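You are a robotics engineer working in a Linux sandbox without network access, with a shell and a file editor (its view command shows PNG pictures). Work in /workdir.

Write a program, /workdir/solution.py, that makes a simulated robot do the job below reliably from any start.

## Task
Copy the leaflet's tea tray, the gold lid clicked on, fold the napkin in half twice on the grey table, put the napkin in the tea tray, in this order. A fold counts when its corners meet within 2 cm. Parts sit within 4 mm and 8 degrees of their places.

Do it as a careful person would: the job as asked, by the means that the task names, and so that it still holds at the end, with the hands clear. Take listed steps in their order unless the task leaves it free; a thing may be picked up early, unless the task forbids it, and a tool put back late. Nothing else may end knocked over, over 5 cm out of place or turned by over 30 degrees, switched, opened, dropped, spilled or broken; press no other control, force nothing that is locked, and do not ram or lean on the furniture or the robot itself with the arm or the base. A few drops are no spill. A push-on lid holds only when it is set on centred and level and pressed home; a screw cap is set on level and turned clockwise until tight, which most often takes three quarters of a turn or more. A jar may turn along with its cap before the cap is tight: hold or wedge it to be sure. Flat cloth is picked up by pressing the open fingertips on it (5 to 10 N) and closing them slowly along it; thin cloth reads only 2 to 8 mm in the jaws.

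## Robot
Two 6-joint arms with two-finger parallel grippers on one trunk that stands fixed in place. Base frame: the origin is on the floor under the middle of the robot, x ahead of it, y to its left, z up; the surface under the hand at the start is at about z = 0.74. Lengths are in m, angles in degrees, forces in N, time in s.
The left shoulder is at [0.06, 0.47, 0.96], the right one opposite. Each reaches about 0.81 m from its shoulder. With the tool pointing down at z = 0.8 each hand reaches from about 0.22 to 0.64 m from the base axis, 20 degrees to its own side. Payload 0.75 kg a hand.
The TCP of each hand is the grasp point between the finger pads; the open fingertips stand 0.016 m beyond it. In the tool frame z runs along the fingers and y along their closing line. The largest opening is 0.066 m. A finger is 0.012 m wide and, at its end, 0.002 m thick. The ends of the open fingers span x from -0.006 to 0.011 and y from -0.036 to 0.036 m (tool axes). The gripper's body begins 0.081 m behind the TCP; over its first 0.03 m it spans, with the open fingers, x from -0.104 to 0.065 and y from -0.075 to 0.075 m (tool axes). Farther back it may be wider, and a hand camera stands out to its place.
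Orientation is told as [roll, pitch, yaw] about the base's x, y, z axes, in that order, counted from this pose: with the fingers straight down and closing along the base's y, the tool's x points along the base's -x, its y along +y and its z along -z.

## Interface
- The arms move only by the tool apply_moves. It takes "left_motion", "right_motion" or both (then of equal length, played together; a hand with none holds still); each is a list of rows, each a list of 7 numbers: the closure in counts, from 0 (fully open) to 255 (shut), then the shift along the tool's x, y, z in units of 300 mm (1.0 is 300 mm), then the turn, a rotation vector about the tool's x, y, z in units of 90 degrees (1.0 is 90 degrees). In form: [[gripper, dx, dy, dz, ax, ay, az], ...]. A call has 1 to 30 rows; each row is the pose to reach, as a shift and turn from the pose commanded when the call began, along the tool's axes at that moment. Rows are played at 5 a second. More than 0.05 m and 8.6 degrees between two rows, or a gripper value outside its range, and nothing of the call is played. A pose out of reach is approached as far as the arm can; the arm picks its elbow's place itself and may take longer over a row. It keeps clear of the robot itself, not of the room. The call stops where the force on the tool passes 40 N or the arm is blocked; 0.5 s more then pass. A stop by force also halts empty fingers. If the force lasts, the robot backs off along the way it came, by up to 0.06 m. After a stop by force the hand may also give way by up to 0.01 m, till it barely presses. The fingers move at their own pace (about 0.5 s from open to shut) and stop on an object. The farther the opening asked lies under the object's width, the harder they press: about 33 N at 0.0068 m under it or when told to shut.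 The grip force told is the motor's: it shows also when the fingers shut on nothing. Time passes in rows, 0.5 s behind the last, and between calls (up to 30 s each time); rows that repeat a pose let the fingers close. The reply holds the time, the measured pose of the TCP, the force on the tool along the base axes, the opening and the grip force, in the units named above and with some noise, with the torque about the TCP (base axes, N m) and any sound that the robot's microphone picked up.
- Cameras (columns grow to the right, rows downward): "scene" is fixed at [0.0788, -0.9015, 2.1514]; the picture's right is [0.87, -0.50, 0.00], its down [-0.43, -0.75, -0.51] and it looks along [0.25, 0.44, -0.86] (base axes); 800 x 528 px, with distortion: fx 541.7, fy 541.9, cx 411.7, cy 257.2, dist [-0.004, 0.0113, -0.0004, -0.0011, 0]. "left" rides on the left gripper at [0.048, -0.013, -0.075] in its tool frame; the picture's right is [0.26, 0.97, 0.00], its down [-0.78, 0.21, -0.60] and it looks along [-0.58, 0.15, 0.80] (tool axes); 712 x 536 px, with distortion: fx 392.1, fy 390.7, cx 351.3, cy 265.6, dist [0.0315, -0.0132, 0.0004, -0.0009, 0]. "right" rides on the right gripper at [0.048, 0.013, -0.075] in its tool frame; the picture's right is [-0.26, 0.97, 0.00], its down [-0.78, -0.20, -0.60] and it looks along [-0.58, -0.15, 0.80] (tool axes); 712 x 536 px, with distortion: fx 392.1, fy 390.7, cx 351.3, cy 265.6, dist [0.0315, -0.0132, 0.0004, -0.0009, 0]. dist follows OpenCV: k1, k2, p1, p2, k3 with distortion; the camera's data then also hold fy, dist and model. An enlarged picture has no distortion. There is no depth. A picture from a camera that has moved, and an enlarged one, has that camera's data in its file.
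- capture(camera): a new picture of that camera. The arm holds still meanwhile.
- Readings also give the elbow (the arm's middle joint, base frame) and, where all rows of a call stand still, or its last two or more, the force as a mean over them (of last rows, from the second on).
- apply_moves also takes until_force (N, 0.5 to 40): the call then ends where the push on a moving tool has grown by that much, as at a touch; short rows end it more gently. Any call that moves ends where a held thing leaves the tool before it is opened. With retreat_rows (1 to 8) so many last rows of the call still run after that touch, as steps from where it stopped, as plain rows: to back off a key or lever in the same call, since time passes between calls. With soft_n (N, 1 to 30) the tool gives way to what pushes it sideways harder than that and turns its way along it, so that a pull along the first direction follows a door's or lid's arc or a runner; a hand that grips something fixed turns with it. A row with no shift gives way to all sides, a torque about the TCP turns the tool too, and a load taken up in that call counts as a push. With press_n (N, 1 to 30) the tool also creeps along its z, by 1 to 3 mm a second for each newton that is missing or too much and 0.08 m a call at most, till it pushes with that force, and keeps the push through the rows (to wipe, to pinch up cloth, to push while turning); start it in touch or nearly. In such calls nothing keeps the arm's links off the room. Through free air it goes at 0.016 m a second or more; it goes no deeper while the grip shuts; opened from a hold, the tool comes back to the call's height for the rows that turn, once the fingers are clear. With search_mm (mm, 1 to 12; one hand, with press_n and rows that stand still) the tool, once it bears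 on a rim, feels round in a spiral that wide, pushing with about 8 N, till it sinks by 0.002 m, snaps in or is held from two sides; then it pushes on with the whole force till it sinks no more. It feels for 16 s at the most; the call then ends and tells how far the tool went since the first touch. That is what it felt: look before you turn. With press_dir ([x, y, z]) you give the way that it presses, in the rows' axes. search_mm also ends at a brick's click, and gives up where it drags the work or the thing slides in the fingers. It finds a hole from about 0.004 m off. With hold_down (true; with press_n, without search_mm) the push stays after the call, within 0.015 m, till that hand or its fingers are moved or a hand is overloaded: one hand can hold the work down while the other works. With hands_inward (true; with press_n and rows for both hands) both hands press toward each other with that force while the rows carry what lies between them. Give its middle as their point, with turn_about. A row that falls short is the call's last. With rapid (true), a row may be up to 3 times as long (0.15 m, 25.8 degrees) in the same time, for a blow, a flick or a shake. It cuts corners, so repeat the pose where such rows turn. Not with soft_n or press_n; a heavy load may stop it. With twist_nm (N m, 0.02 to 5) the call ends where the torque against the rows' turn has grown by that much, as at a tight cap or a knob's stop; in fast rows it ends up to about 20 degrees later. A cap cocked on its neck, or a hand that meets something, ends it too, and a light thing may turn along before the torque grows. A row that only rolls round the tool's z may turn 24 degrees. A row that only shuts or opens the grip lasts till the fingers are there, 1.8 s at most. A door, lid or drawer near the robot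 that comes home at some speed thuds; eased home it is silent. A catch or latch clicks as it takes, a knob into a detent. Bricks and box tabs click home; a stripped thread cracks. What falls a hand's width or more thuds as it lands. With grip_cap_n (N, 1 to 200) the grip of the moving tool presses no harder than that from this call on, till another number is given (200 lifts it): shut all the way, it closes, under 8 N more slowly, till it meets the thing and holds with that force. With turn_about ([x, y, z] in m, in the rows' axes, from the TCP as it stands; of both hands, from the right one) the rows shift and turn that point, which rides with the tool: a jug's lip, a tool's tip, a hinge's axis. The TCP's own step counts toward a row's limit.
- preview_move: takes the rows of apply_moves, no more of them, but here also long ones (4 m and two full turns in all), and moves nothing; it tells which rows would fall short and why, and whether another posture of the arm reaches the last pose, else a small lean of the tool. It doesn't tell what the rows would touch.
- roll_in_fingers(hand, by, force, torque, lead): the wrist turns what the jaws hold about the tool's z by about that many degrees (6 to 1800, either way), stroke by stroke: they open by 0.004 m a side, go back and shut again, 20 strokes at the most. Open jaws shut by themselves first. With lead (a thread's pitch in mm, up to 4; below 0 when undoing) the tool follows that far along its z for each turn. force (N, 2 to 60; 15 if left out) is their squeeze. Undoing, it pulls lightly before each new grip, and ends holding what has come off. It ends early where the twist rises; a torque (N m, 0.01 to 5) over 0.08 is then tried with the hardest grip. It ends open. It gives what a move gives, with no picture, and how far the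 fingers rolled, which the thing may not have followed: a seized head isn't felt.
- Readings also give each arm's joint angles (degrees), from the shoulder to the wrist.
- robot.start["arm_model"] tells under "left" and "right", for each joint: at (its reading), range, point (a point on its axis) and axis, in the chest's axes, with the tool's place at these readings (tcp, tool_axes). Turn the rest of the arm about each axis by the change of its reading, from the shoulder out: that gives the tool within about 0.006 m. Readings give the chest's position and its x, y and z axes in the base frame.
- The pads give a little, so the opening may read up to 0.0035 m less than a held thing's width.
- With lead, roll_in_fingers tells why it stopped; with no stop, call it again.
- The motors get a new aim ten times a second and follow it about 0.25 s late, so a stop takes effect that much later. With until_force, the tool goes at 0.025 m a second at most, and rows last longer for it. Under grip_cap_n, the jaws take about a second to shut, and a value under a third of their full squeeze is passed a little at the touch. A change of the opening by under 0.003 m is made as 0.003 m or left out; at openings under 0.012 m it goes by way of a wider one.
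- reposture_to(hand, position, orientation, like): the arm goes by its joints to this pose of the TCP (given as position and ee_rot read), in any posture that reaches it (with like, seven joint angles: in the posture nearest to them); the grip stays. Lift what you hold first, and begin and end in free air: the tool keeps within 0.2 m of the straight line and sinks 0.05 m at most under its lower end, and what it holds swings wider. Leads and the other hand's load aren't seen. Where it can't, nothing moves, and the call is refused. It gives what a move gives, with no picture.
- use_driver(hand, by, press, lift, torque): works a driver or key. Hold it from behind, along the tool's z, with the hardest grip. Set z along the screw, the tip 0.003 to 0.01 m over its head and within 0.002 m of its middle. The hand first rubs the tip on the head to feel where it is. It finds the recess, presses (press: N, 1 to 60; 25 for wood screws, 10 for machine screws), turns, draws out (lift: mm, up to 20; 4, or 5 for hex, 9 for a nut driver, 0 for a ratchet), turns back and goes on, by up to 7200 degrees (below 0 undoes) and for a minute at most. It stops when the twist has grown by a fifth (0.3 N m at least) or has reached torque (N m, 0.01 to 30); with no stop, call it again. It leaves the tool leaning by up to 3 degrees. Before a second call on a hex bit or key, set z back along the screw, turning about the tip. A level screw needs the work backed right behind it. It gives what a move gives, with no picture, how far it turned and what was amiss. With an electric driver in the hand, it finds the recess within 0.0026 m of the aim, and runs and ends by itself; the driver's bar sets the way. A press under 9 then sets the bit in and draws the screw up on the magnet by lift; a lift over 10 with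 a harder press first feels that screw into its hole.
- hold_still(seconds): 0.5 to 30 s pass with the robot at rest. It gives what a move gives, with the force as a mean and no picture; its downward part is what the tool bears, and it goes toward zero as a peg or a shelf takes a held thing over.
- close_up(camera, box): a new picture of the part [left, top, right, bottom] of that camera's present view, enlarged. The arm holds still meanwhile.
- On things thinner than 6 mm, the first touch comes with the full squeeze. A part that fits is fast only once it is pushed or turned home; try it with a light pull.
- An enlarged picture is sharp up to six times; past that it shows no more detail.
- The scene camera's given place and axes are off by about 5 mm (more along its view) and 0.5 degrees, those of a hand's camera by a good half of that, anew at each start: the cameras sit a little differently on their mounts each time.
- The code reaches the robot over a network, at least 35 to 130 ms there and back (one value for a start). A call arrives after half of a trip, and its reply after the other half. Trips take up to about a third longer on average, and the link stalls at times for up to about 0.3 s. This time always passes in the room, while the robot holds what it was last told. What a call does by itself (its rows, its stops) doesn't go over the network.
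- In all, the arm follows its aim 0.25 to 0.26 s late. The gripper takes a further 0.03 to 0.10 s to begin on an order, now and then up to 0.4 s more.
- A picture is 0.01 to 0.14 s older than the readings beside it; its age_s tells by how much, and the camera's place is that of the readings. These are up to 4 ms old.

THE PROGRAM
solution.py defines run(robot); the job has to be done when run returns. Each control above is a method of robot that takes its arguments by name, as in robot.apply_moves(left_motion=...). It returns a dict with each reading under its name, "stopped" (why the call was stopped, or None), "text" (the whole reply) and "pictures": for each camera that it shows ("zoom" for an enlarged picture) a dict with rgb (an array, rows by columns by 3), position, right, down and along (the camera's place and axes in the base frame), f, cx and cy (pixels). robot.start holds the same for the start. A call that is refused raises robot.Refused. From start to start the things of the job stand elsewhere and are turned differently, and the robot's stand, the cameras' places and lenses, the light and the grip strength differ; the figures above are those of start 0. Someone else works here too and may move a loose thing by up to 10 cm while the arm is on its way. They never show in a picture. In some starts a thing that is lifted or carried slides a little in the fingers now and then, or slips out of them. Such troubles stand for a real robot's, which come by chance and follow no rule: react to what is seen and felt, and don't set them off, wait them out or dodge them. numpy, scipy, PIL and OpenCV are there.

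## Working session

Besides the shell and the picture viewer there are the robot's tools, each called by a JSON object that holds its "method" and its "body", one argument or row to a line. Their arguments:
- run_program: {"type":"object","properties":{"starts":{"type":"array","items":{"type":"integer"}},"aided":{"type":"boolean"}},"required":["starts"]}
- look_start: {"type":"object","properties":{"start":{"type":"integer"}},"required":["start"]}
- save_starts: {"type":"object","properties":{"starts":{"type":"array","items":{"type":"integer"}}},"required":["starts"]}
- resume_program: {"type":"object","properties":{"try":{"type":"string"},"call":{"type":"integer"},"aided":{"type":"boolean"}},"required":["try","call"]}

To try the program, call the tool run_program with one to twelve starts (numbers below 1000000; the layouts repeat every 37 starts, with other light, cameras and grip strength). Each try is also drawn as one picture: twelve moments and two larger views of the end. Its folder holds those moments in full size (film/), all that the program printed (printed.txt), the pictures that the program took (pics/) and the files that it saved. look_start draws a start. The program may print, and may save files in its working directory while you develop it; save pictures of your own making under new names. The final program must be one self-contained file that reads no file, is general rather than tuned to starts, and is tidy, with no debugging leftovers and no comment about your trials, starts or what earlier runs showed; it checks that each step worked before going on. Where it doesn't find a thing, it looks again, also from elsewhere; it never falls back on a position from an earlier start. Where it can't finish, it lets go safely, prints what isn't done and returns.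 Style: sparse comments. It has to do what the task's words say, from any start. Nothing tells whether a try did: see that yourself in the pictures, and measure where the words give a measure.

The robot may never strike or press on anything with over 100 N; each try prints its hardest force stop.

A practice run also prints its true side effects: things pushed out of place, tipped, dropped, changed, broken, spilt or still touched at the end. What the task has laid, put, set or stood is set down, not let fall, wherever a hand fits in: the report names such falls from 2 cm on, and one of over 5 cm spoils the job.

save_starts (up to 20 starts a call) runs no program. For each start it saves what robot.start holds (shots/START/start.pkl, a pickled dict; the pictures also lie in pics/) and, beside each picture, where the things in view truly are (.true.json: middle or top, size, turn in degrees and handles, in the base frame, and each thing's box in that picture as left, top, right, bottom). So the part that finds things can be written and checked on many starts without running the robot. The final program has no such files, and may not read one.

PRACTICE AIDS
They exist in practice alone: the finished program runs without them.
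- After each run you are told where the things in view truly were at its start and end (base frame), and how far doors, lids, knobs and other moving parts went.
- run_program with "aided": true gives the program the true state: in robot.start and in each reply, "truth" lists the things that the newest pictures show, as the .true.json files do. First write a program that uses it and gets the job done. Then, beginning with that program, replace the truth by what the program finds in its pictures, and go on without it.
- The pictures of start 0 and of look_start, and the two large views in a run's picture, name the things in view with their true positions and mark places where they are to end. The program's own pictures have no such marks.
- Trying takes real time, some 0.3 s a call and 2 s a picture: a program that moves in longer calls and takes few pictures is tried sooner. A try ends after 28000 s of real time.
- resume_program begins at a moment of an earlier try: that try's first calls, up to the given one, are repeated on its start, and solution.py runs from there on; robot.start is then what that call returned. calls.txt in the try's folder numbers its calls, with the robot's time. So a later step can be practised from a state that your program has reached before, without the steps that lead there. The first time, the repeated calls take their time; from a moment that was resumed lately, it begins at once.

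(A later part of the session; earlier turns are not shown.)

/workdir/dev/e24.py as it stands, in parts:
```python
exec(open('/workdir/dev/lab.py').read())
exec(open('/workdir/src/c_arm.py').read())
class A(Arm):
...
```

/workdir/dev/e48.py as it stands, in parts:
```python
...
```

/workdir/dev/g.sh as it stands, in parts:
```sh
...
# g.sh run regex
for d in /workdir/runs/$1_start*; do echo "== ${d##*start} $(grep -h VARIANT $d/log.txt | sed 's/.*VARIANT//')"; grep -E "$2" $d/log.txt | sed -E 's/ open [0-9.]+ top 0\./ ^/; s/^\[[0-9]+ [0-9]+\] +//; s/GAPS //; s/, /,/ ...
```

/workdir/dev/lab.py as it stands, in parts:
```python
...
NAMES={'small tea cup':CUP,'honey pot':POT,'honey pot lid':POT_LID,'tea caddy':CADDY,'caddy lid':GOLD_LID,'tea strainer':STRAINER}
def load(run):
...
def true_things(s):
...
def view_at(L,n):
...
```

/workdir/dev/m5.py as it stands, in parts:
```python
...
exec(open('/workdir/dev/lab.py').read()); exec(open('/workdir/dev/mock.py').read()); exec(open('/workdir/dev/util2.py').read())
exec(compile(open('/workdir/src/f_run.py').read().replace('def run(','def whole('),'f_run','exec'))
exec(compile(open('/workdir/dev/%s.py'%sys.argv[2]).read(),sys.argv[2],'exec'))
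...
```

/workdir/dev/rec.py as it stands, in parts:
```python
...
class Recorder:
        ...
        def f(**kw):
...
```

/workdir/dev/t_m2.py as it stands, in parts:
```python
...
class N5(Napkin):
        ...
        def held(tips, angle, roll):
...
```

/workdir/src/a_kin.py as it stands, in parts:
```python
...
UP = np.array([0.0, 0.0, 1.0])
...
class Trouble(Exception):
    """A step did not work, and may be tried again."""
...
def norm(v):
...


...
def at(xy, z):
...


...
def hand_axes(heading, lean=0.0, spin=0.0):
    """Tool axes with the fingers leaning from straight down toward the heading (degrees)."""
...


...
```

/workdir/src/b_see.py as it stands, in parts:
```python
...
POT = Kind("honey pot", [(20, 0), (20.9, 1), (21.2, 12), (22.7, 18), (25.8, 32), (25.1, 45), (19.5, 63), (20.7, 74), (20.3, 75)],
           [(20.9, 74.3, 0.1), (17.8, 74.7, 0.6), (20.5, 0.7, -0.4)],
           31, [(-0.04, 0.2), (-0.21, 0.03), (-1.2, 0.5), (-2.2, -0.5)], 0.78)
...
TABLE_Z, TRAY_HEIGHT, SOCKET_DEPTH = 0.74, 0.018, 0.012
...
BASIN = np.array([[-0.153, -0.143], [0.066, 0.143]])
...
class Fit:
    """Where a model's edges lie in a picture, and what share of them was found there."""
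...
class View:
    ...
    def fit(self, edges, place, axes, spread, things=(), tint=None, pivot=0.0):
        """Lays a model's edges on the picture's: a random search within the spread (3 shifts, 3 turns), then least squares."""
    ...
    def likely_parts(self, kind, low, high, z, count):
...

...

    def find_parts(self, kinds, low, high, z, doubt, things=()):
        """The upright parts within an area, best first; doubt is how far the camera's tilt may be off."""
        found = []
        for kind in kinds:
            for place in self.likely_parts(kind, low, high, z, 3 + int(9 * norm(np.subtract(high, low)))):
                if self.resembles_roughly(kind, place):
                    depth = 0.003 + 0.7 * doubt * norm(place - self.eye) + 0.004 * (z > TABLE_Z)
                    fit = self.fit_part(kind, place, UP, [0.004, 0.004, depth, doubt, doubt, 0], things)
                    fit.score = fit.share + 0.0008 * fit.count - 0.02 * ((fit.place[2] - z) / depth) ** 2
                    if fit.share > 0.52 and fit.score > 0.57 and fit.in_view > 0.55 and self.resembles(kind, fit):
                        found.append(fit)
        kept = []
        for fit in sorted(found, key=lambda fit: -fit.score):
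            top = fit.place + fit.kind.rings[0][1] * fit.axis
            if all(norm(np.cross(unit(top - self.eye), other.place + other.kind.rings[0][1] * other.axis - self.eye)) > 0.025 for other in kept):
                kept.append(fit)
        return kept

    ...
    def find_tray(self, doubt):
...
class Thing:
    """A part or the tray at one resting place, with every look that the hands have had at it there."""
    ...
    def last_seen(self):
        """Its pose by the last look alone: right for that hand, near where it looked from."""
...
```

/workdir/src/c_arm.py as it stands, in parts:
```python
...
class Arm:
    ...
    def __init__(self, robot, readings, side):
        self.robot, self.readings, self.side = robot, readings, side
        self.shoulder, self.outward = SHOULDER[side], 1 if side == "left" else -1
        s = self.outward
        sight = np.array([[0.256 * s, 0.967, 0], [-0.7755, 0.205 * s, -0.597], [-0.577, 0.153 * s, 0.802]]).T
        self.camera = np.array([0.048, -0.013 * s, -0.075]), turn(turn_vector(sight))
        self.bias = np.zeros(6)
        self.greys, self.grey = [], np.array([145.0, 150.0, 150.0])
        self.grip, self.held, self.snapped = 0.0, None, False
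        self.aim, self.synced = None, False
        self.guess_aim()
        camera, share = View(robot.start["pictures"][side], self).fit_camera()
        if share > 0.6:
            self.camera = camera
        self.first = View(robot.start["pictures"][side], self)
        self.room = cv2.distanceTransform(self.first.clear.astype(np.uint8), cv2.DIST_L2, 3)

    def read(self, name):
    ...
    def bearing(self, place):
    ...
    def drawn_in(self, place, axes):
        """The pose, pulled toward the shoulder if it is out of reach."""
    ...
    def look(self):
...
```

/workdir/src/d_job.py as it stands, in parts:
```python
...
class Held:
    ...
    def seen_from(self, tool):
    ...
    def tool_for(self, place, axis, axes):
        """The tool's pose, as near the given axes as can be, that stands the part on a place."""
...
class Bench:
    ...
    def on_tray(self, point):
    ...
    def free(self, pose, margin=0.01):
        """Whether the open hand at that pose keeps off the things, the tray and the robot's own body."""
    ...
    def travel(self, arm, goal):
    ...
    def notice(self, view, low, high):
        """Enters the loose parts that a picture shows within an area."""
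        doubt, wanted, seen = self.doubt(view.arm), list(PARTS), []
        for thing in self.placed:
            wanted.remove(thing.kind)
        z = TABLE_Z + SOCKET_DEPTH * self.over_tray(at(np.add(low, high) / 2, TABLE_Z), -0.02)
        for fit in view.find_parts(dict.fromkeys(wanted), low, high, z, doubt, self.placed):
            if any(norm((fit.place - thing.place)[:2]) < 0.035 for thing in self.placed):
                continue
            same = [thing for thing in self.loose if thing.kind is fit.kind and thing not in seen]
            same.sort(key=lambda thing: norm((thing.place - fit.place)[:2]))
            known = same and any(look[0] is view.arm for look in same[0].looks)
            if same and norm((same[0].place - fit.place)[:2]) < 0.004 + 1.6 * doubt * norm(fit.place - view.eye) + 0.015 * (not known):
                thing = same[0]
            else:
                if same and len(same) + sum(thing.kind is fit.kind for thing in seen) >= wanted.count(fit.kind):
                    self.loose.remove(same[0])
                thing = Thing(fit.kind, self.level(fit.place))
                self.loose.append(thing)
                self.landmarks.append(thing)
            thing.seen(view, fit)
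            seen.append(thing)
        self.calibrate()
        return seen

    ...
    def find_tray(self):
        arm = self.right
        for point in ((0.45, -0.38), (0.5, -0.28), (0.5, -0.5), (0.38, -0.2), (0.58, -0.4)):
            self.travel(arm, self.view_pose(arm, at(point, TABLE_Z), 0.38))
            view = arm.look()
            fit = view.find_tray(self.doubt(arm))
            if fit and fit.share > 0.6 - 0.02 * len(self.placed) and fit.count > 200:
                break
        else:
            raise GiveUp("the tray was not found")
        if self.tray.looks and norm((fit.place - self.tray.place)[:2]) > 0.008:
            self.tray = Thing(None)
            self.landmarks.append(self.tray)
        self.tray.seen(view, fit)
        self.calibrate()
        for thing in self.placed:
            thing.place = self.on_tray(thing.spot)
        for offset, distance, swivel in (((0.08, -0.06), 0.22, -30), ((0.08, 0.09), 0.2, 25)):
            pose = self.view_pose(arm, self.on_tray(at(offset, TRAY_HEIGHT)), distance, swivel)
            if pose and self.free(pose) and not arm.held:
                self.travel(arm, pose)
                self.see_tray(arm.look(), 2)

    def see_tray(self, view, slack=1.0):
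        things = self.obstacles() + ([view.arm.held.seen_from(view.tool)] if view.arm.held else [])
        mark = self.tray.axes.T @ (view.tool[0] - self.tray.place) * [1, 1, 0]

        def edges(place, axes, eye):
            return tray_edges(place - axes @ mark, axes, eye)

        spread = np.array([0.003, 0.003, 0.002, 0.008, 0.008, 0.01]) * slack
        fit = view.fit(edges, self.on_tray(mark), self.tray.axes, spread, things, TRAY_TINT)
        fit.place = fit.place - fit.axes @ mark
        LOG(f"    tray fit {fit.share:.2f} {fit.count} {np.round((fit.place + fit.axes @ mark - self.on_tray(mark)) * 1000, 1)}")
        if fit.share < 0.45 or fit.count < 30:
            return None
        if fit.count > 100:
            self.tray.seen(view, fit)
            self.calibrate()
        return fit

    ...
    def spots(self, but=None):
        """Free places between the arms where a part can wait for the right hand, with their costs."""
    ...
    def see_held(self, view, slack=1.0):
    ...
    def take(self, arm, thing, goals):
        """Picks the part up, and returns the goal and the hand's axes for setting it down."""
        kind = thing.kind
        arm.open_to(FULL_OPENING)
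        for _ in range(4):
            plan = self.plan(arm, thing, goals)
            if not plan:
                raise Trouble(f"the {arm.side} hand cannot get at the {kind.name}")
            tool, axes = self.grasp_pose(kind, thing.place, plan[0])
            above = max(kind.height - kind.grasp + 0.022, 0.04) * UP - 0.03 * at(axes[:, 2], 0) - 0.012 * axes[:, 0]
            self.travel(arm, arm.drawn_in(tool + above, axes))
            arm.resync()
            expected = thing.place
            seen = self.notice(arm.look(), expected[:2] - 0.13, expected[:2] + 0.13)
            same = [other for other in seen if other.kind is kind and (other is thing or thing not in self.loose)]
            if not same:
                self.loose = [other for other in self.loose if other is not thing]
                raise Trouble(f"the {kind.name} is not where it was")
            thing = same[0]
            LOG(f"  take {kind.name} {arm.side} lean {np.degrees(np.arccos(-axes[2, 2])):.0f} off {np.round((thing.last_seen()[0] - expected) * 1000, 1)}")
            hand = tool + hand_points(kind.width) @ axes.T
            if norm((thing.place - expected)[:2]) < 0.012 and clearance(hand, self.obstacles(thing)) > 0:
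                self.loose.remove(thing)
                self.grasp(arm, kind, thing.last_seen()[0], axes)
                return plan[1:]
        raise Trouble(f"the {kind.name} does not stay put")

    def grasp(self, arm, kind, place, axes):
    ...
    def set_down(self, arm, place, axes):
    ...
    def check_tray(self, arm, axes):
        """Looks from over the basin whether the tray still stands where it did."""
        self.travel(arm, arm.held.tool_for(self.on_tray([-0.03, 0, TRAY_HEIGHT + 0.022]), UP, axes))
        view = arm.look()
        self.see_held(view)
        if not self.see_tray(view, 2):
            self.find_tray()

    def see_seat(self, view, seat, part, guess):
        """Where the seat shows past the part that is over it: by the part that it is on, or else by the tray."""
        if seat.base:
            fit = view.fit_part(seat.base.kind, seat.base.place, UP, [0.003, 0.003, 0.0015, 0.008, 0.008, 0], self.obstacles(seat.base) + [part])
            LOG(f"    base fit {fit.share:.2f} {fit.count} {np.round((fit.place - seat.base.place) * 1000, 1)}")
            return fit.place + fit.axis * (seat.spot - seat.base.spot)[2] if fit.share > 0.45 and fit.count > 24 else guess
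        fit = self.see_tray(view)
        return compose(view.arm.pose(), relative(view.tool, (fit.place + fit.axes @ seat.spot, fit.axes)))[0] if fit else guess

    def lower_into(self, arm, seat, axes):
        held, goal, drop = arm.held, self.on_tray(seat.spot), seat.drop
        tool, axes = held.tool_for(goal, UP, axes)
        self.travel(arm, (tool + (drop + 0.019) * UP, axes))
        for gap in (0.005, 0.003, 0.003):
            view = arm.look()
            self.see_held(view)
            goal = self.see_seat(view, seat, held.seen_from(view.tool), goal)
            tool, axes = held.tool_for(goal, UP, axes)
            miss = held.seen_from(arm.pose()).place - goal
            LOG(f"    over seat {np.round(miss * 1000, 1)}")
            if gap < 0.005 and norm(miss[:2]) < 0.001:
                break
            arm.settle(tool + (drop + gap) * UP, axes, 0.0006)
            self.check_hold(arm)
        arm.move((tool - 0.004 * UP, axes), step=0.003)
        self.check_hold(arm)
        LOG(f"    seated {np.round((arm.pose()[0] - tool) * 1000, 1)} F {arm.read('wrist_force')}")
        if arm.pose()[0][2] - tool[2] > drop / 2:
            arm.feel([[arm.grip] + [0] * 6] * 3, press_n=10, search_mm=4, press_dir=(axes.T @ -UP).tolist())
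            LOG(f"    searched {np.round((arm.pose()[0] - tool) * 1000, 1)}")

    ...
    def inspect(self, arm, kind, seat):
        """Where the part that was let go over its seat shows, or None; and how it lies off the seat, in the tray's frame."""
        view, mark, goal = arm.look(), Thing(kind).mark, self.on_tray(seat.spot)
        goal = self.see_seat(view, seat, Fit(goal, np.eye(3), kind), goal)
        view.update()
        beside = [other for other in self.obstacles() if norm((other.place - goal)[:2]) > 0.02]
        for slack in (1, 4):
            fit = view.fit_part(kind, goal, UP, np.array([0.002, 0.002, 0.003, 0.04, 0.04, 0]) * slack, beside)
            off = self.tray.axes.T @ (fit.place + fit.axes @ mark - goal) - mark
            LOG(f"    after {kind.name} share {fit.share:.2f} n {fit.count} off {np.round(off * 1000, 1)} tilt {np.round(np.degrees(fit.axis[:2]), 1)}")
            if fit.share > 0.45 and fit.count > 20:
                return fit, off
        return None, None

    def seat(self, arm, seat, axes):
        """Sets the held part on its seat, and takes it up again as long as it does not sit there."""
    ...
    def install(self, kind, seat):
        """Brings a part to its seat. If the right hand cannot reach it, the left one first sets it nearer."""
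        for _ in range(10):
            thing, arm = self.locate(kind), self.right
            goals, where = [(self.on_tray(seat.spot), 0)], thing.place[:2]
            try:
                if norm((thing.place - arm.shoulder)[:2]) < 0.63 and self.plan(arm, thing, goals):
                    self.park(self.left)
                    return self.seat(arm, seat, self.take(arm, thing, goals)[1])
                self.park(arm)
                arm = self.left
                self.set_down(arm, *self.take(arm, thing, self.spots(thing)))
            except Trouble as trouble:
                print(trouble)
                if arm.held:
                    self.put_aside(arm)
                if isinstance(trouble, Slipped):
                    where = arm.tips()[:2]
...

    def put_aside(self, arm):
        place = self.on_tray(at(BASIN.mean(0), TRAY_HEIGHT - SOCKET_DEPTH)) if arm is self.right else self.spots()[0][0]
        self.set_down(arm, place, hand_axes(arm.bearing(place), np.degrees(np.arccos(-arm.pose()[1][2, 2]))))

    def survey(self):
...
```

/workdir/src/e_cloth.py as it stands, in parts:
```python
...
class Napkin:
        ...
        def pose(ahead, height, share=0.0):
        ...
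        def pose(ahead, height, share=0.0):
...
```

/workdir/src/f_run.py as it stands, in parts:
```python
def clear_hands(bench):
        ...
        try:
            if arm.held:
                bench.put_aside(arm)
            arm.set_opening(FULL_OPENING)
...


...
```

```bash
cd /workdir; tail -22 runs/053_start271/log.txt | cut -c1-170; for s in 12 49 86 123 160 197 234 271 308 345 382 419; do echo "== $s $(grep VARIANT runs/053_start$s/log.txt | sed 's/.*), (/(/')"; grep "PINCH 3\|crease edge\|in tray\|STOPPED" runs/053_start$s/log.txt | cut -c1-120 | tr '\n' '|'; echo; done
```

```text
[178 317] 3 pinched GAPS [[15,-2,1],[3,16,0],[15,-18,0],[3,0,-1]] S 23 top 0.767
[179 319]    call 179 STOPPED stopped in row 4 (right hand): the held thing left the tool; the commanded pose is now the measured one
[182 321] 3 lifted GAPS [[15,-2,1],[3,16,0],[15,-18,0],[3,0,-1]] S 23 top 0.765
[184 324] 3 before GAPS [[15,-2,1],[3,16,0],[15,-18,0],[3,0,-1]] S 23 top 0.765
[186 331] 3 laid GAPS [[15,-2,1],[3,16,0],[15,-18,0],[3,0,-1]] S 23 top 0.765
[194 348] Traceback (most recent call last):
  File "solution.py", line 1829, in run
    try: main(rec)
         ~~~~^^^^^
  File "solution.py", line 1875, in main
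    N.fold_once(); N.fold_again(); N.put_in_tray()
                                   ~~~~~~~~~~~~~^^
  File "solution.py", line 1738, in put_in_tray
    self.square_up()
    ~~~~~~~~~~~~~~^^
  File "solution.py", line 1757, in square_up
    arm, rim = self.right, self.see_in_tray()
                           ~~~~~~~~~~~~~~~~^^
  File "solution.py", line 1750, in see_in_tray
    raise GiveUp("the napkin is not in the tray")
<run_path>.GiveUp: the napkin is not in the tray

== 12 ('X', 12, 30, 0))
[92 176]   crease edge 23|[98 191]   crease edge 23|[104 206]   crease edge 23|[110 221]   crease edge 21|[118 236] PINCH 3 0.0075|[136 268]   in tray [ 8. 25.] [7. 3.] [198. 276.] 0|[148 291]   in tray [ 4. 37.] [  7. -41.] [207. 193.] 0|
== 49 ('P', 22, 20, 22))
[89 176]   crease edge 32|[98 188] PINCH 3 0.0|[107 208]   crease edge 0|[116 220] PINCH 3 0.0|[125 240]   crease edge -12|[134 252] PINCH 3 0.007|[146 273]   in tray [23. 60.] [ -5. -42.] [180. 178.] 0|[154 289]   in tray [ 14. 114.] [-14.   4.] [178. 172.] 4|
== 86 ('X', 20, 30, 0))
[93 179]   crease edge 20|[101 193] PINCH 3 0.0071|[103 195]    call 103 STOPPED stopped in row 4 (right hand): the held thing left the tool; the commanded pose is now the|[120 228]   in tray [ -3. 188.] [-216.  -60.] [ 6. 38.] 20|[129 247]   in tray [262. 168.] [64. 22.] [ 10. 141.] 5|
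== 123 ('P', 50, 14, 0))
[91 172]   crease edge 26|[100 188] PINCH 3 0.0078|[112 208]   in tray [20. 33.] [-15. -67.] [175. 176.] 0|[120 224]   in tray [ 14. 114.] [-21.   5.] [185. 175.] 0|
== 160 ('X', 12, 50, 0))
[77 141]    call 77 STOPPED stopped in row 6 (left hand): the held thing left the tool; the commanded pose is now the me|[79 144]    call 79 STOPPED stopped in row 3 (left hand): the held thing left the tool; the commanded pose is now the me|[100 188]   crease edge 21|[109 201] PINCH 3 0.0032|[127 233]   in tray [51. 55.] [ 11. -38.] [175. 187.] 0|[135 251]   in tray [ 22. 108.] [-22.   5.] [171. 180.] 0|
== 197 ('P', 30, 22, 30))
[91 171]   crease edge 26|[99 187] PINCH 3 0.0047|[113 210]   in tray [11. 43.] [-17. -42.] [186. 185.] 0|[121 226]   in tray [ 14. 105.] [-18.   2.] [188. 177.] 0|
== 234 ('X', 20, 50, 0))
[82 134]    call 82 STOPPED stopped in row 6 (left hand): the held thing left the tool; the commanded pose is now the me|[103 175]   crease edge 24|[112 190] PINCH 3 0.0048|[128 219]   in tray [28. 45.] [ -2. -57.] [189. 183.] 0|[136 236]   in tray [  6. 116.] [-13.   5.] [200. 174.] 0|
== 271 ('P', 15, 20, 25))
[81 148]    call 81 STOPPED stopped in row 6 (left hand): the held thing left the tool; the commanded pose is now the me|[104 194]   crease edge 25|[113 205] PINCH 3 0.0|[126 229]   crease edge 11|[135 241] PINCH 3 0.0|[148 265]   crease edge 7|[156 276] PINCH 3 0.0|[169 301]   crease edge 7|[177 317] PINCH 3 0.0059|[179 319]    call 179 STOPPED stopped in row 4 (right hand): the held thing left the tool; the commanded pose is now the|
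== 308 ('X', 28, 40, 0))
[75 132]    call 75 STOPPED stopped in row 5 (left hand): the held thing left the tool; the commanded pose is now the me|[96 177]   crease edge 24|[105 193] PINCH 3 0.0043|[121 223]   in tray [36. 41.] [  7. -53.] [169. 200.] 0|[129 239]   in tray [ 16. 109.] [-12.   3.] [174. 188.] 0|
== 345 ('P', 50, 14, 0))
[111 214]   crease edge 29|[120 230] PINCH 3 0.0072|[134 253]   in tray [19. 27.] [-22. -77.] [176. 183.] 0|[143 271]   in tray [ 21. 119.] [-17.   4.] [180. 171.] 0|
== 382 ('X', 16, 40, 0))
[93 171]   crease edge 31|[99 184]   crease edge 25|[107 198] PINCH 3 0.0081|[121 224]   in tray [ 8. 33.] [-23. -80.] [188. 172.] 0|[129 241]   in tray [ 14. 127.] [-13.   4.] [192. 161.] 0|
== 419 ('P', 35, 20, 22))
[98 180]   crease edge 24|[107 192] PINCH 3 0.0024|[119 216]   in tray [23. 47.] [-18. -64.] [178. 174.] 0|[122 223]    call 122 STOPPED stopped in row 4 (right hand): the force on the tool passed its limit at 40 N (the reading|[128 233]   in tray [ 21. 100.] [-18.  -1.] [170. 186.] 0|
```

```bash
cd /workdir; python dev/e48.py 053 "FOLD 2|3 pinched|3 laid|IN TRAY" 2 | cut -c1-150; python dev/e48.py 052 "FOLD 2|3 pinched|3 laid|IN TRAY" | cut -c1-150
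```

```text
12 ('X',12,30,0) | FOLD 2: 12,0 5,6 h6,-11 S21 ^26 | FOLD 2: 12,0 5,6 h6,-11 S21 ^26 | FOLD 2: 12,0 5,6 h6,-11 S21 ^26 | FOLD 2: 12,0 5,6 h6,-11 S21 ^
49 ('P',22,20,22) | FOLD 2: 20,0 -4,15 h-21,0 S22 ^33 | 3 pinched: 19,-1 -4,15 h-20,-4 S24 ^39 | FOLD 2: 19,-2 -4,15 h-20,-3 S24 ^35 | 3 pinched: 19,-
86 ('X',20,30,0) | FOLD 2: 157,62 65,51 ^39 | 3 pinched: 157,70 65,52 ^40 | 3 laid: 157,67 65,51 ^40 | IN TRAY: 157,67 65,51 ^40 | IN TRAY: 157,67 65,
123 ('P',50,14,0) | FOLD 2: 15,3 13,16 h13,-1 S28 ^26 | 3 pinched: 15,3 14,16 h13,-1 S28 ^38 | 3 laid: 14,10 15,12 h2,8 S24 ^55 | IN TRAY: 14,8 15,11 
160 ('X',12,50,0) | FOLD 2: 16,3 9,13 h7,-3 S23 ^32 | 3 pinched: 19,33 9,12 h7,-2 S40 ^33 | 3 laid: 11,42 12,12 h7,-3 S43 ^44 | IN TRAY: 2,44 10,14 h7
197 ('P',30,22,30) | FOLD 2: 11,4 9,13 h9,-4 S20 ^28 | 3 pinched: 11,4 9,13 h10,-4 S21 ^31 | 3 laid: 12,8 8,15 h11,-4 S23 ^49 | IN TRAY: 11,8 8,15 h12
234 ('X',20,50,0) | FOLD 2: 17,-1 3,13 h-2,-1 S19 ^33 | 3 pinched: 19,7 3,13 h-2,-1 S20 ^29 | 3 laid: 18,17 5,14 h-2,0 S24 ^45 | IN TRAY: 26,21 5,14 h
271 ('P',15,20,25) | FOLD 2: 15,0 4,15 h3,-1 S21 ^23 | 3 pinched: 15,1 4,16 h3,-1 S21 ^25 | FOLD 2: 16,1 4,16 h3,0 S21 ^25 | 3 pinched: 15,1 3,16 h3,0
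308 ('X',28,40,0) | FOLD 2: 17,4 3,16 h3,-2 S22 ^26 | 3 pinched: 17,16 2,15 h3,-2 S24 ^34 | 3 laid: 5,25 6,15 h3,-2 S25 ^38 | IN TRAY: 0,21 5,15 h3,-2
345 ('P',50,14,0) | FOLD 2: 20,4 6,20 h-2,0 S21 ^31 | 3 pinched: 20,4 5,20 h-2,1 S20 ^44 | 3 laid: 19,8 6,16 h-5,6 S20 ^53 | IN TRAY: 20,8 6,16 h-6,5 
382 ('X',16,40,0) | FOLD 2: 19,1 7,13 h0,-5 S20 ^36 | FOLD 2: 19,1 7,13 h0,-5 S20 ^36 | 3 pinched: 21,5 7,12 h1,-3 S22 ^35 | 3 laid: 24,-2 5,11 h2,-4 
419 ('P',35,20,22) | FOLD 2: 11,1 9,18 h6,0 S20 ^36 | 3 pinched: 13,3 8,17 h5,-1 S18 ^45 | 3 laid: 14,5 8,9 h1,6 S18 ^56 | IN TRAY: 13,4 8,9 h1,5 S16 
12 (7,5,10,0,12) | FOLD 2: 9,-7 -14,10 h-12,1 S19 ^25 | 3 pinched: 10,-3 -14,10 h-12,0 S17 ^42 | 3 laid: 19,18 -14,7 h-11,-2 S28 z-12 ^43 | IN TRAY: 1
49 (7,7.5,25,0,18) | FOLD 2: 17,3 10,11 h-5,0 S18 ^30 | 3 pinched: 22,9 9,11 h-6,-1 S23 ^29 | 3 laid: 26,15 9,12 h-5,0 S30 ^33 | IN TRAY: 26,15 9,11 h
86 (7,10,10,40,24) | FOLD 2: 12,4 2,8 h10,-2 S22 ^30 | 3 pinched: 12,5 1,8 h9,-2 S21 ^31 | 3 laid: 10,9 2,8 h10,-1 S21 ^39 | IN TRAY: 10,9 2,8 h10,-1 
123 (11,5,25,40,18) | FOLD 2: -4,-12 17,23 h10,2 S34 ^33 | 3 pinched: -3,-6 17,24 h10,2 S29 ^33 | 3 laid: 3,6 15,23 h10,3 S27 ^42 | IN TRAY: 4,6 15,23
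160 (11,7.5,10,0,24) | FOLD 2: 18,1 4,23 h3,-1 S28 ^33 | 3 pinched: 18,2 4,23 h3,0 S27 ^31 | 3 laid: 30,26 3,22 h2,0 S41 ^30 | IN TRAY: 30,26 3,22 h2,
197 (11,10,25,0,12) | FOLD 2: 16,2 8,22 h3,1 S23 ^30 | 3 pinched: 17,5 8,22 h3,0 S23 ^25 | 3 laid: 25,23 6,20 h2,-1 S34 ^31 | IN TRAY: 25,23 6,21 h2,0
234 (11,7.5,25,40,12) | FOLD 2: 15,4 2,17 h8,0 S24 ^26 | 3 pinched: 19,14 1,16 h8,1 S30 ^28 | 3 laid: 21,22 0,16 h7,2 S36 ^34 | IN TRAY: 22,22 1,16 h8
271 (11,12,10,40,18) | FOLD 2: 18,3 6,11 h1,-4 S19 ^27 | 3 pinched: 18,5 6,11 h2,-3 S20 ^26 | 3 laid: 18,6 6,11 h2,-3 S20 ^26
308 (16,5,10,0,18) | FOLD 2: 22,7 12,20 h3,1 S26 ^27 | 3 pinched: 23,12 13,19 h3,1 S29 ^26 | 3 laid: 24,18 11,19 h3,0 S32 ^33 | IN TRAY: 24,18 11,19 h
345 (16,7.5,10,40,12) | FOLD 2: 10,4 4,11 h12,0 S22 ^31 | 3 pinched: 11,6 4,11 h12,1 S24 ^31 | FOLD 2: 11,6 4,12 h12,1 S24 ^31 | 3 pinched: 11,7 4,11 
382 (16,10,25,40,24) | FOLD 2: 22,2 -2,14 h-15,1 S22 ^24 | 3 pinched: 26,17 -4,13 h-16,1 S31 ^46 | 3 laid: 31,36 -5,13 h-17,0 S47 ^57 | IN TRAY: 31,36
419 (16,7.5,25,0,24) | FOLD 2: 4,-2 -17,4 h16,-10 S40 ^40 | 3 pinched: 4,-2 -16,2 h17,-10 S39 ^35 | 3 laid: 8,15 -7,-1 h15,-4 S32 ^38 | IN TRAY: 8,15 
```

```bash
cd /workdir; for s in 160 234 271 308; do echo == $s; grep VARIANT runs/053_start$s/log.txt; grep -B3 -A4 "STOPPED" runs/053_start$s/log.txt | cut -c1-130 | head -14; done; grep -c "left the tool" runs/05[0-2]*/log.txt | grep -v ":0"
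```

```text
== 160
[0 0] VARIANT ((0, 14, 12, 0), (40, 4), ('X', 12, 50, 0))
[68 130]   edge right 4.2
[76 138]   inset [8.4 8.4]
[76 138]   pressed [[1.2, -1.0], [0.8, 1.6]]
[77 141]    call 77 STOPPED stopped in row 6 (left hand): the held thing left the tool; the commanded pose is now the measured one
[79 144]    call 79 STOPPED stopped in row 3 (left hand): the held thing left the tool; the commanded pose is now the measured one
[82 152] 2 pinched GAPS [[2,-7,-1],[3,-3,0],[-2,-307,-1],[-1,-303,0]] S 310 top 0.772
[82 152]   notch [ 8.  7. -6. -6.  0.  3.  5.] [0.0061, 0.0068] [[2.2, -2.4], [2.5, 2.1]]
[87 159] 2 hang0 GAPS [[14,-2,-5],[8,1,-3],[22,-41,-1],[16,-38,1]] S 50 top 0.947
[90 166] 2 laid GAPS [[17,1,0],[10,11,0],[16,-15,0],[9,-5,0]] S 26 top 0.783
== 234
[0 0] VARIANT ((12, 5, 3, 0), (40, 9), ('X', 20, 50, 0))
[74 124]   inset [5.6 6.8]
[81 131]   inset [ 8.8 10. ]
[81 131]   pressed [[0.8, -0.6], [1.4, 3.2]]
[82 134]    call 82 STOPPED stopped in row 6 (left hand): the held thing left the tool; the commanded pose is now the measured one
[85 142] 2 pinched GAPS [[8,-3,0],[-1,-1,-1],[-8,-305,1],[-17,-303,0]] S 306 top 0.769
[85 142]   notch [ 8.  9.  6. -6. -4.  0.  3.] [0.0036, 0.0058] [[0.7, -2.1], [3.6, 2.9]]
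[90 149] 2 hang0 GAPS [[15,-6,-3],[0,1,-6],[12,-41,2],[-3,-34,-1]] S 42 top 0.944
[93 155] 2 laid GAPS [[16,0,1],[2,13,0],[13,-13,0],[-1,0,-1]] S 18 top 0.782
== 271
[0 0] VARIANT ((12, 5, 5, -3), (40, 4), ('P', 15, 20, 25))
[74 138]   inset [4.4 6.4]
[80 145]   inset [7.6 9.6]
[80 145]   pressed [[1.0, -1.3], [0.5, 2.9]]
[81 148]    call 81 STOPPED stopped in row 6 (left hand): the held thing left the tool; the commanded pose is now the measured one
[84 156] 2 pinched GAPS [[2,-7,0],[2,-2,0],[0,-307,0],[0,-302,0]] S 309 top 0.77
[84 156]   notch [ 7.  8. -6. -6. -2.  2.  6.] [0.0039, 0.0042] [[1.3, -2.7], [2.0, 1.9]]
[89 164] 2 hang0 GAPS [[12,-3,-2],[-1,4,-5],[12,-42,2],[-1,-35,-1]] S 43 top 0.946
[92 170] 2 laid GAPS [[15,1,0],[4,18,0],[15,-17,0],[4,0,0]] S 22 top 0.78
--
[176 310] 3 pressed GAPS [[15,-2,1],[3,16,0],[15,-18,0],[3,0,-1]] S 23 top 0.767
[177 317] PINCH 3 0.0059
[178 317] 3 pinched GAPS [[15,-2,1],[3,16,0],[15,-18,0],[3,0,-1]] S 23 top 0.767
[179 319]    call 179 STOPPED stopped in row 4 (right hand): the held thing left the tool; the commanded pose is now the measured 
[182 321] 3 lifted GAPS [[15,-2,1],[3,16,0],[15,-18,0],[3,0,-1]] S 23 top 0.765
== 308
[0 0] VARIANT ((12, 5, 7, 0), (55, 6), ('X', 28, 40, 0))
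[68 123]   edge right 2.2
[74 129]   inset [7.6 8. ]
[74 129]   pressed [[1.0, -1.9], [1.6, 2.5]]
[75 132]    call 75 STOPPED stopped in row 5 (left hand): the held thing left the tool; the commanded pose is now the measured one
[78 142] 2 pinched GAPS [[2,-6,-1],[0,-3,-1],[-12,-305,0],[-14,-302,0]] S 308 top 0.771
[78 142]   notch [ 7.  7. -6. -6. -2.  2.  4.] [0.0068, 0.004] [[1.1, -2.5], [3.4, 2.7]]
[83 149] 2 hang0 GAPS [[13,-1,-5],[0,1,-7],[16,-32,1],[3,-30,-1]] S 35 top 0.946
[86 156] 2 laid GAPS [[16,5,-1],[2,15,0],[18,-11,-1],[4,-1,0]] S 21 top 0.789
runs/050_start160/log.txt:1
runs/050_start234/log.txt:1
runs/050_start308/log.txt:1
runs/050_start419/log.txt:1
runs/050_start49/log.txt:1
runs/051_start11/log.txt:1
runs/051_start14/log.txt:1
runs/051_start19/log.txt:2
runs/051_start22/log.txt:2
runs/051_start24/log.txt:2
runs/051_start30/log.txt:2
runs/052_start271/log.txt:1
runs/052_start345/log.txt:1
```

```bash
cd /workdir; cat > dev/p1.py <<'EOF'
import re
def sub(f,a,b):
    s=open(f).read(); assert s.count(a)==1,(f,a,s.count(a)); open(f,'w').write(s.replace(a,b))
B,C,D,E,F=('src/'+n for n in('b_see.py','c_arm.py','d_job.py','e_cloth.py','f_run.py'))
EOF
cat > /tmp/p.py <<'EOF'
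exec(open('dev/p1.py').read())
sub(B,'''    def find_parts(self, kinds, low, high, z, doubt, things=()):
        """The upright parts within an area, best first; doubt is how far the camera's tilt may be off."""
        found = []
        for kind in kinds:
            for place in self.likely_parts(kind, low, high, z, 3 + int(9 * norm(np.subtract(high, low)))):
''','''    def find_parts(self, kinds, low, high, z, doubt, things=(), known=()):
        """The upright parts within an area, best first; doubt is how far the camera's tilt may be off."""
        found = []
        for kind in kinds:
            expected = [at(thing.place, z) for thing in known if thing.kind is kind and np.all((thing.place[:2] > low) & (thing.place[:2] < high))]
            for place in expected + self.likely_parts(kind, low, high, z, 3 + int(9 * norm(np.subtract(high, low)))):
''')
sub(D,"low, high, z, doubt, self.placed):","low, high, z, doubt, self.placed, self.loose):")
sub(D,"            if pose and self.free(pose) and not arm.held:\n","            if pose and self.free(pose):\n")
sub(D,"        if fit.share < 0.45 or fit.count < 30:\n","        if fit.share < (0.45 if fit.count > 30 else 0.7) or fit.count < 16:\n")
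sub(D,'''        self.travel(arm, arm.held.tool_for(self.on_tray([-0.03, 0, TRAY_HEIGHT + 0.022]), UP, axes))
        view = arm.look()
        self.see_held(view)
        if not self.see_tray(view, 2):
            self.find_tray()

    def see_seat(self, view, seat, part, guess):
        """Where the seat shows past the part that is over it: by the part that it is on, or else by the tray."""
''','''        for spot in ((-0.03, 0), (0.02, 0.06), (0.02, -0.06)):
            self.travel(arm, arm.drawn_in(*arm.held.tool_for(self.on_tray(at(spot, TRAY_HEIGHT + 0.022)), UP, axes)))
            view = arm.look()
            self.see_held(view)
            if self.see_tray(view, 2):
                return
        self.lose_tray(arm)

    def lose_tray(self, arm):
        self.put_back(arm)
        self.find_tray()
        raise Trouble("the tray is not where it was")

    def see_seat(self, view, seat, part):
        """Where the seat shows past the part that is over it: by the part that it is on, or else by the tray."""
''')
sub(D,"if fit.share > 0.45 and fit.count > 24 else guess","if fit.share > 0.45 and fit.count > 24 else None")
sub(D,"fit.axes)))[0] if fit else guess","fit.axes)))[0] if fit else None")
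sub(D,'''        held, goal, drop = arm.held, self.on_tray(seat.spot), seat.drop
''','''        held, goal, drop, shown = arm.held, self.on_tray(seat.spot), seat.drop, False
''')
sub(D,'''            goal = self.see_seat(view, seat, held.seen_from(view.tool), goal)
''','''            seen = self.see_seat(view, seat, held.seen_from(view.tool))
            if seen is not None:
                goal, shown = seen, True
            elif gap < 0.005 and not shown:
                self.lose_tray(arm)
''')
sub(D,'''        goal = self.see_seat(view, seat, Fit(goal, np.eye(3), kind), goal)
''','''        seen = self.see_seat(view, seat, Fit(goal, np.eye(3), kind))
        goal = goal if seen is None else seen
''')
sub(D,'''                self.grasp(arm, kind, thing.last_seen()[0], axes)
''','''                arm.origin = thing.last_seen()[0], axes
                self.grasp(arm, kind, *arm.origin)
''')
sub(D,'''    def put_aside(self, arm):
        place = self.on_tray(at(BASIN.mean(0), TRAY_HEIGHT - SOCKET_DEPTH)) if arm is self.right else self.spots()[0][0]
        self.set_down(arm, place, hand_axes(arm.bearing(place), np.degrees(np.arccos(-arm.pose()[1][2, 2]))))
''','''    def put_back(self, arm):
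        self.set_down(arm, *arm.origin)
''')
sub(D,"self.put_aside(arm)","self.put_back(arm)")
sub(F,"bench.put_aside(arm)","bench.put_back(arm)")
sub(C,"self.grip, self.held, self.snapped = 0.0, None, False","self.grip, self.held, self.origin, self.snapped = 0.0, None, None, False")
EOF
python /tmp/p.py; cat > dev/e52.py <<'EOF'
exec(open('/workdir/dev/lab.py').read())
L=load('runs/051_start5'); T=true_things(5); p=[np.array(t['centre']) for t in T if NAMES.get(t['name']) is POT][0]
v=view_at(L,167)
for d in [(0,0),(1,4),(-3,0),(3,-3),(-4,3),(0,-4)]:
    t=Thing(POT); t.place=at(p[:2]+np.array(d)/1000,.74)
    print(d,[(f.kind.name,round(f.share,2),((f.place-p)*1000).round()) for f in v.find_parts([POT],p[:2]-.13,p[:2]+.13,.74,.02,(),[t])])
EOF
python dev/e52.py; sed -n 1,40p dev/m5.py
```

```text
(0, 0) [('honey pot', np.float64(0.62), array([ -1.,   2., -37.]))]
(1, 4) [('honey pot', np.float64(0.62), array([ -1.,   2., -38.]))]
(-3, 0) [('honey pot', np.float64(0.62), array([ -1.,   2., -37.]))]
(3, -3) [('honey pot', np.float64(0.62), array([ -1.,   2., -37.]))]
(-4, 3) [('honey pot', np.float64(0.62), array([ -1.,   2., -37.]))]
(0, -4) [('honey pot', np.float64(0.62), array([ -1.,   2., -37.]))]
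import os
exec(open('/workdir/dev/lab.py').read()); exec(open('/workdir/dev/mock.py').read()); exec(open('/workdir/dev/util2.py').read())
exec(compile(open('/workdir/src/f_run.py').read().replace('def run(','def whole('),'f_run','exec'))
exec(compile(open('/workdir/dev/%s.py'%sys.argv[2]).read(),sys.argv[2],'exec'))
if 'K' in os.environ: KK=int(os.environ['K'])
m=Mock(int(sys.argv[1])); t0=time.time(); m.truth=None
def LOG(*a):
    if not (os.environ.get('Q') and str(a[0]).startswith(' ')): print('[%d %.0f]'%(m.n,m.t),*a)
_grip=m.grip
def grip(h,g):
    _grip(h,g)
    if CL[0]: m.op[h]=max(m.op[h],.002)
m.grip=grip; CL=[0]
def rect(c,hx,hy,z=.741): m.nap=np.c_[np.array(c)+box_corners([-hx,-hy],[hx,hy]),[z]*4]
def wrap(name,before=None,after=None):
    f=getattr(Napkin,name)
    def g(s,*a,**k):
        if before: before(s)
        r=f(s,*a,**k)
        if after: after(s)
        return r
    setattr(Napkin,name,g)
wrap('fold_once',lambda s:CL.__setitem__(0,1),lambda s:rect(s.middle,.086,.1715))
wrap('see_square',lambda s:rect([s.middle[0],s.crease+.07],.086,.086))
wrap('square_up',lambda s:(rect(m.tray[:2]+[-.04,0],.086,.086,.75),setattr(m,'in_tray',1)))
_cb=cloth_before_fingers
def cloth_before_fingers(v,o): return _cb(v,o) if len(o)==2 else np.array([9,9,0,0,0,0,0])/1000
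_di=Arm.drawn_in
def di(s,p,ax):
    q=_di(s,p,ax)
    if norm(q[0]-p)>.004: print('DRAWN IN',s.side,m.n,(p*1000).round(),round(norm(q[0]-p)*1000))
    return q
Arm.drawn_in=di
def _box(x,y,z,d=.008): return np.stack(np.meshgrid(*[np.linspace(a,b,2+int((b-a)/d)) for a,b in(x,y,z)]),-1).reshape(-1,3)
_body=np.vstack([_box((-.028,.028),(-.075,.075),(-.111,-.075)),_box((-.104,-.02),(-.022,.022),(-.16,-.1)),_box((.03,.065),(-.025,.025),(-.09,-.06)),_box((-.03,.03),(-.035,.035),(-.21,-.11))])
from scipy.spatial import cKDTree
_go=m.go; low=[1,0]; near=[1,0]
def go2(h,pose):
    _go(h,pose); P=[]
    for k in('left','right'):
```

```bash
cd /workdir; sed -n '/def fold_once/,/def see_strip/p' dev/old/src_0115/e_cloth.py; python dev/e48.py 053 "1 open|FOLD 1|2 pinched" 0 | cut -c1-170; sed -n 40,80p dev/m5.py; grep -h "  edge " runs/051_*/log.txt | head -60 | awk '{print $4,$5}' | tr '\n' ';'
```

```text
    def fold_once(self):
        near = max(0.275, attempt(self.pinch_flat) - 0.008)
        half = norm(self.left.tips() - self.right.tips()) / 2 + 0.0015
        self.middle = np.array([near + SIDE / 4, 0.05])

        def pose(ahead, height, share=0.0):
            tilt = about_y(np.radians(8 * max(2 * share - 1, 0)))
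            return {arm: arm.tilted(at(self.middle + [ahead - 0.131, arm.outward * half], self.floor[arm] + height),
                                    tilt @ hand_axes(-90 * arm.outward, 14), -X) for arm in self.arms}

        self.lift(self.arms, 0.02)
        glide([{arm: arm.tilted(at(arm.tips(), TABLE_Z + 0.187), arm.pose()[1], X) for arm in self.arms}], 0.012)
        glide([pose(0, 0.185), pose(0, 0.165)], 0.012)
        self.lay(pose, np.array([(0, 0.165), (0.085, 0.151), (0.125, 0.122), (0.17, 0.072), (0.215, 0.014)]), 0.04)
        send({arm: [arm.aim] for arm in self.arms}, [0.018])
        glide([pose(0.239, 0.018, 1), pose(0.243, 0.04)], 0.008)
        if V['s']:
            half -= V['sy']
            glide([pose(0.243 - V['sx'], 0.04)], 0.02)
            self.left.look(); GAPS('1 laid')  #D
            glide([pose(0.243 - V['sx'], 0.012), pose(0.243 - V['sx'], 0.003)], 0.008)
            self.slide(dict.fromkeys(self.arms, V['s'] * X), 4)
            self.lift(self.arms, 0.03)
        self.withdraw()
        self.bench.park(self.left)

    def see_strip(self):
12 (0,14,3,0) | 1 open: 6,-6 5,-7 ^32 | FOLD 1: 4,-7 5,-7 ^14 | 2 pinched: 4,-5 1,-1 ^38
49 (0,14,5,-3) | 1 open: 8,-8 7,-9 ^33 | FOLD 1: 5,-9 7,-8 ^14 | 2 pinched: 3,-11 4,-3 ^25
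86 (0,14,7,0) | 1 open: 6,-7 5,-7 ^27 | FOLD 1: 5,-7 5,-7 ^14 | 2 pinched: 3,-7 1,-1 ^30
123 (0,14,9,-3) | 1 open: 5,-8 6,-8 ^31 | FOLD 1: 5,-8 6,-8 ^14 | 2 pinched: 0,-5 3,-3 ^34
160 (0,14,12,0) | 1 open: 4,-8 7,-8 ^26 | FOLD 1: 4,-8 7,-8 ^15 | 2 pinched: 2,-7 3,-3 ^32
197 (0,14,5,0) | 1 open: 4,-7 7,-8 ^30 | FOLD 1: 3,-9 6,-7 ^15 | 2 pinched: 3,-4 3,-3 ^40
234 (12,5,3,0) | 1 open: 9,-8 3,-7 ^20 | FOLD 1: 7,-8 4,-7 ^14 | 2 pinched: 8,-3 -1,-1 ^29
271 (12,5,5,-3) | 1 open: 4,-9 5,-8 ^18 | FOLD 1: 3,-9 5,-8 ^15 | 2 pinched: 2,-7 2,-2 ^30
308 (12,5,7,0) | 1 open: 3,-9 4,-7 ^19 | FOLD 1: 3,-9 4,-7 ^14 | 2 pinched: 2,-6 0,-3 ^31
345 (12,5,10,0) | 1 open: 3,-9 3,-8 ^18 | FOLD 1: 3,-9 3,-8 ^15 | 2 pinched: 5,-5 1,-2 ^24
382 (12,2,3,-3) | 1 open: 11,-7 3,-5 ^17 | FOLD 1: 9,-7 3,-5 ^15 | 2 pinched: 9,-4 2,0 ^24
419 (12,2,6,0) | 1 open: 2,-10 4,-9 ^15 | FOLD 1: 1,-10 4,-9 ^15 | 2 pinched: -1,-7 3,-4 ^30
    for k in('left','right'):
        t=m.tool(k); P.append(t[0]+np.vstack([_body,hand_points(m.op[k])[:108]])@t[1].T)
    d=cKDTree(P[0]).query(P[1])[0].min() if norm(P[0].mean(0)-P[1].mean(0))<.35 else 1
    if d<.015 and (m.n!=low[1] or d<low[0]-.004): print('HANDGAP',m.n,round(d*1000)); low[:]=d,m.n
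    if CL[0]:
        Q=P[h=='right']; T=[]
        for k,p,R in m.parts: x=Thing(k); x.place=p; T.append(x)
        d=clearance(Q,T)
        if d<.008 and (m.n!=near[1] or d<near[0]-.003): print('PARTGAP',h,m.n,round(d*1000)); near[:]=d,m.n
    if np.degrees(m.q[h][4])<3: print('Q5',h,m.n,np.degrees(m.q[h]).round())
m.go=go2
main(m)
print('real',round(time.time()-t0),'sim',round(m.t),'calls',m.n,[(k.name,((p-m.tray)*1000).round().tolist()) for k,p,R in m.parts] if not os.environ.get('Q') else '')
left -3.0;right 7.8;right 4.6;right -0.2;left -2.2;right 8.6;right 4.6;right 1.4;left -3.4;right 8.6;right 5.0;right -1.0;left -3.0;right 8.6;right 3.0;right -1.4;left -3.4;right 7.0;right 5.8;right -1.4;left -1.4;right 13.4;left -1.4;right 13.4;left -1.8;right 12.6;left -1.8;right 12.6;left -3.4;right 8.6;right 5.8;right -0.6;left -3.4;right 8.6;right 4.2;right -1.8;left -3.0;right 8.2;right 2.6;right 0.6;left -2.2;right 9.0;left -2.2;right 9.0;left -3.4;right 8.6;right 3.8;right -0.6;
```

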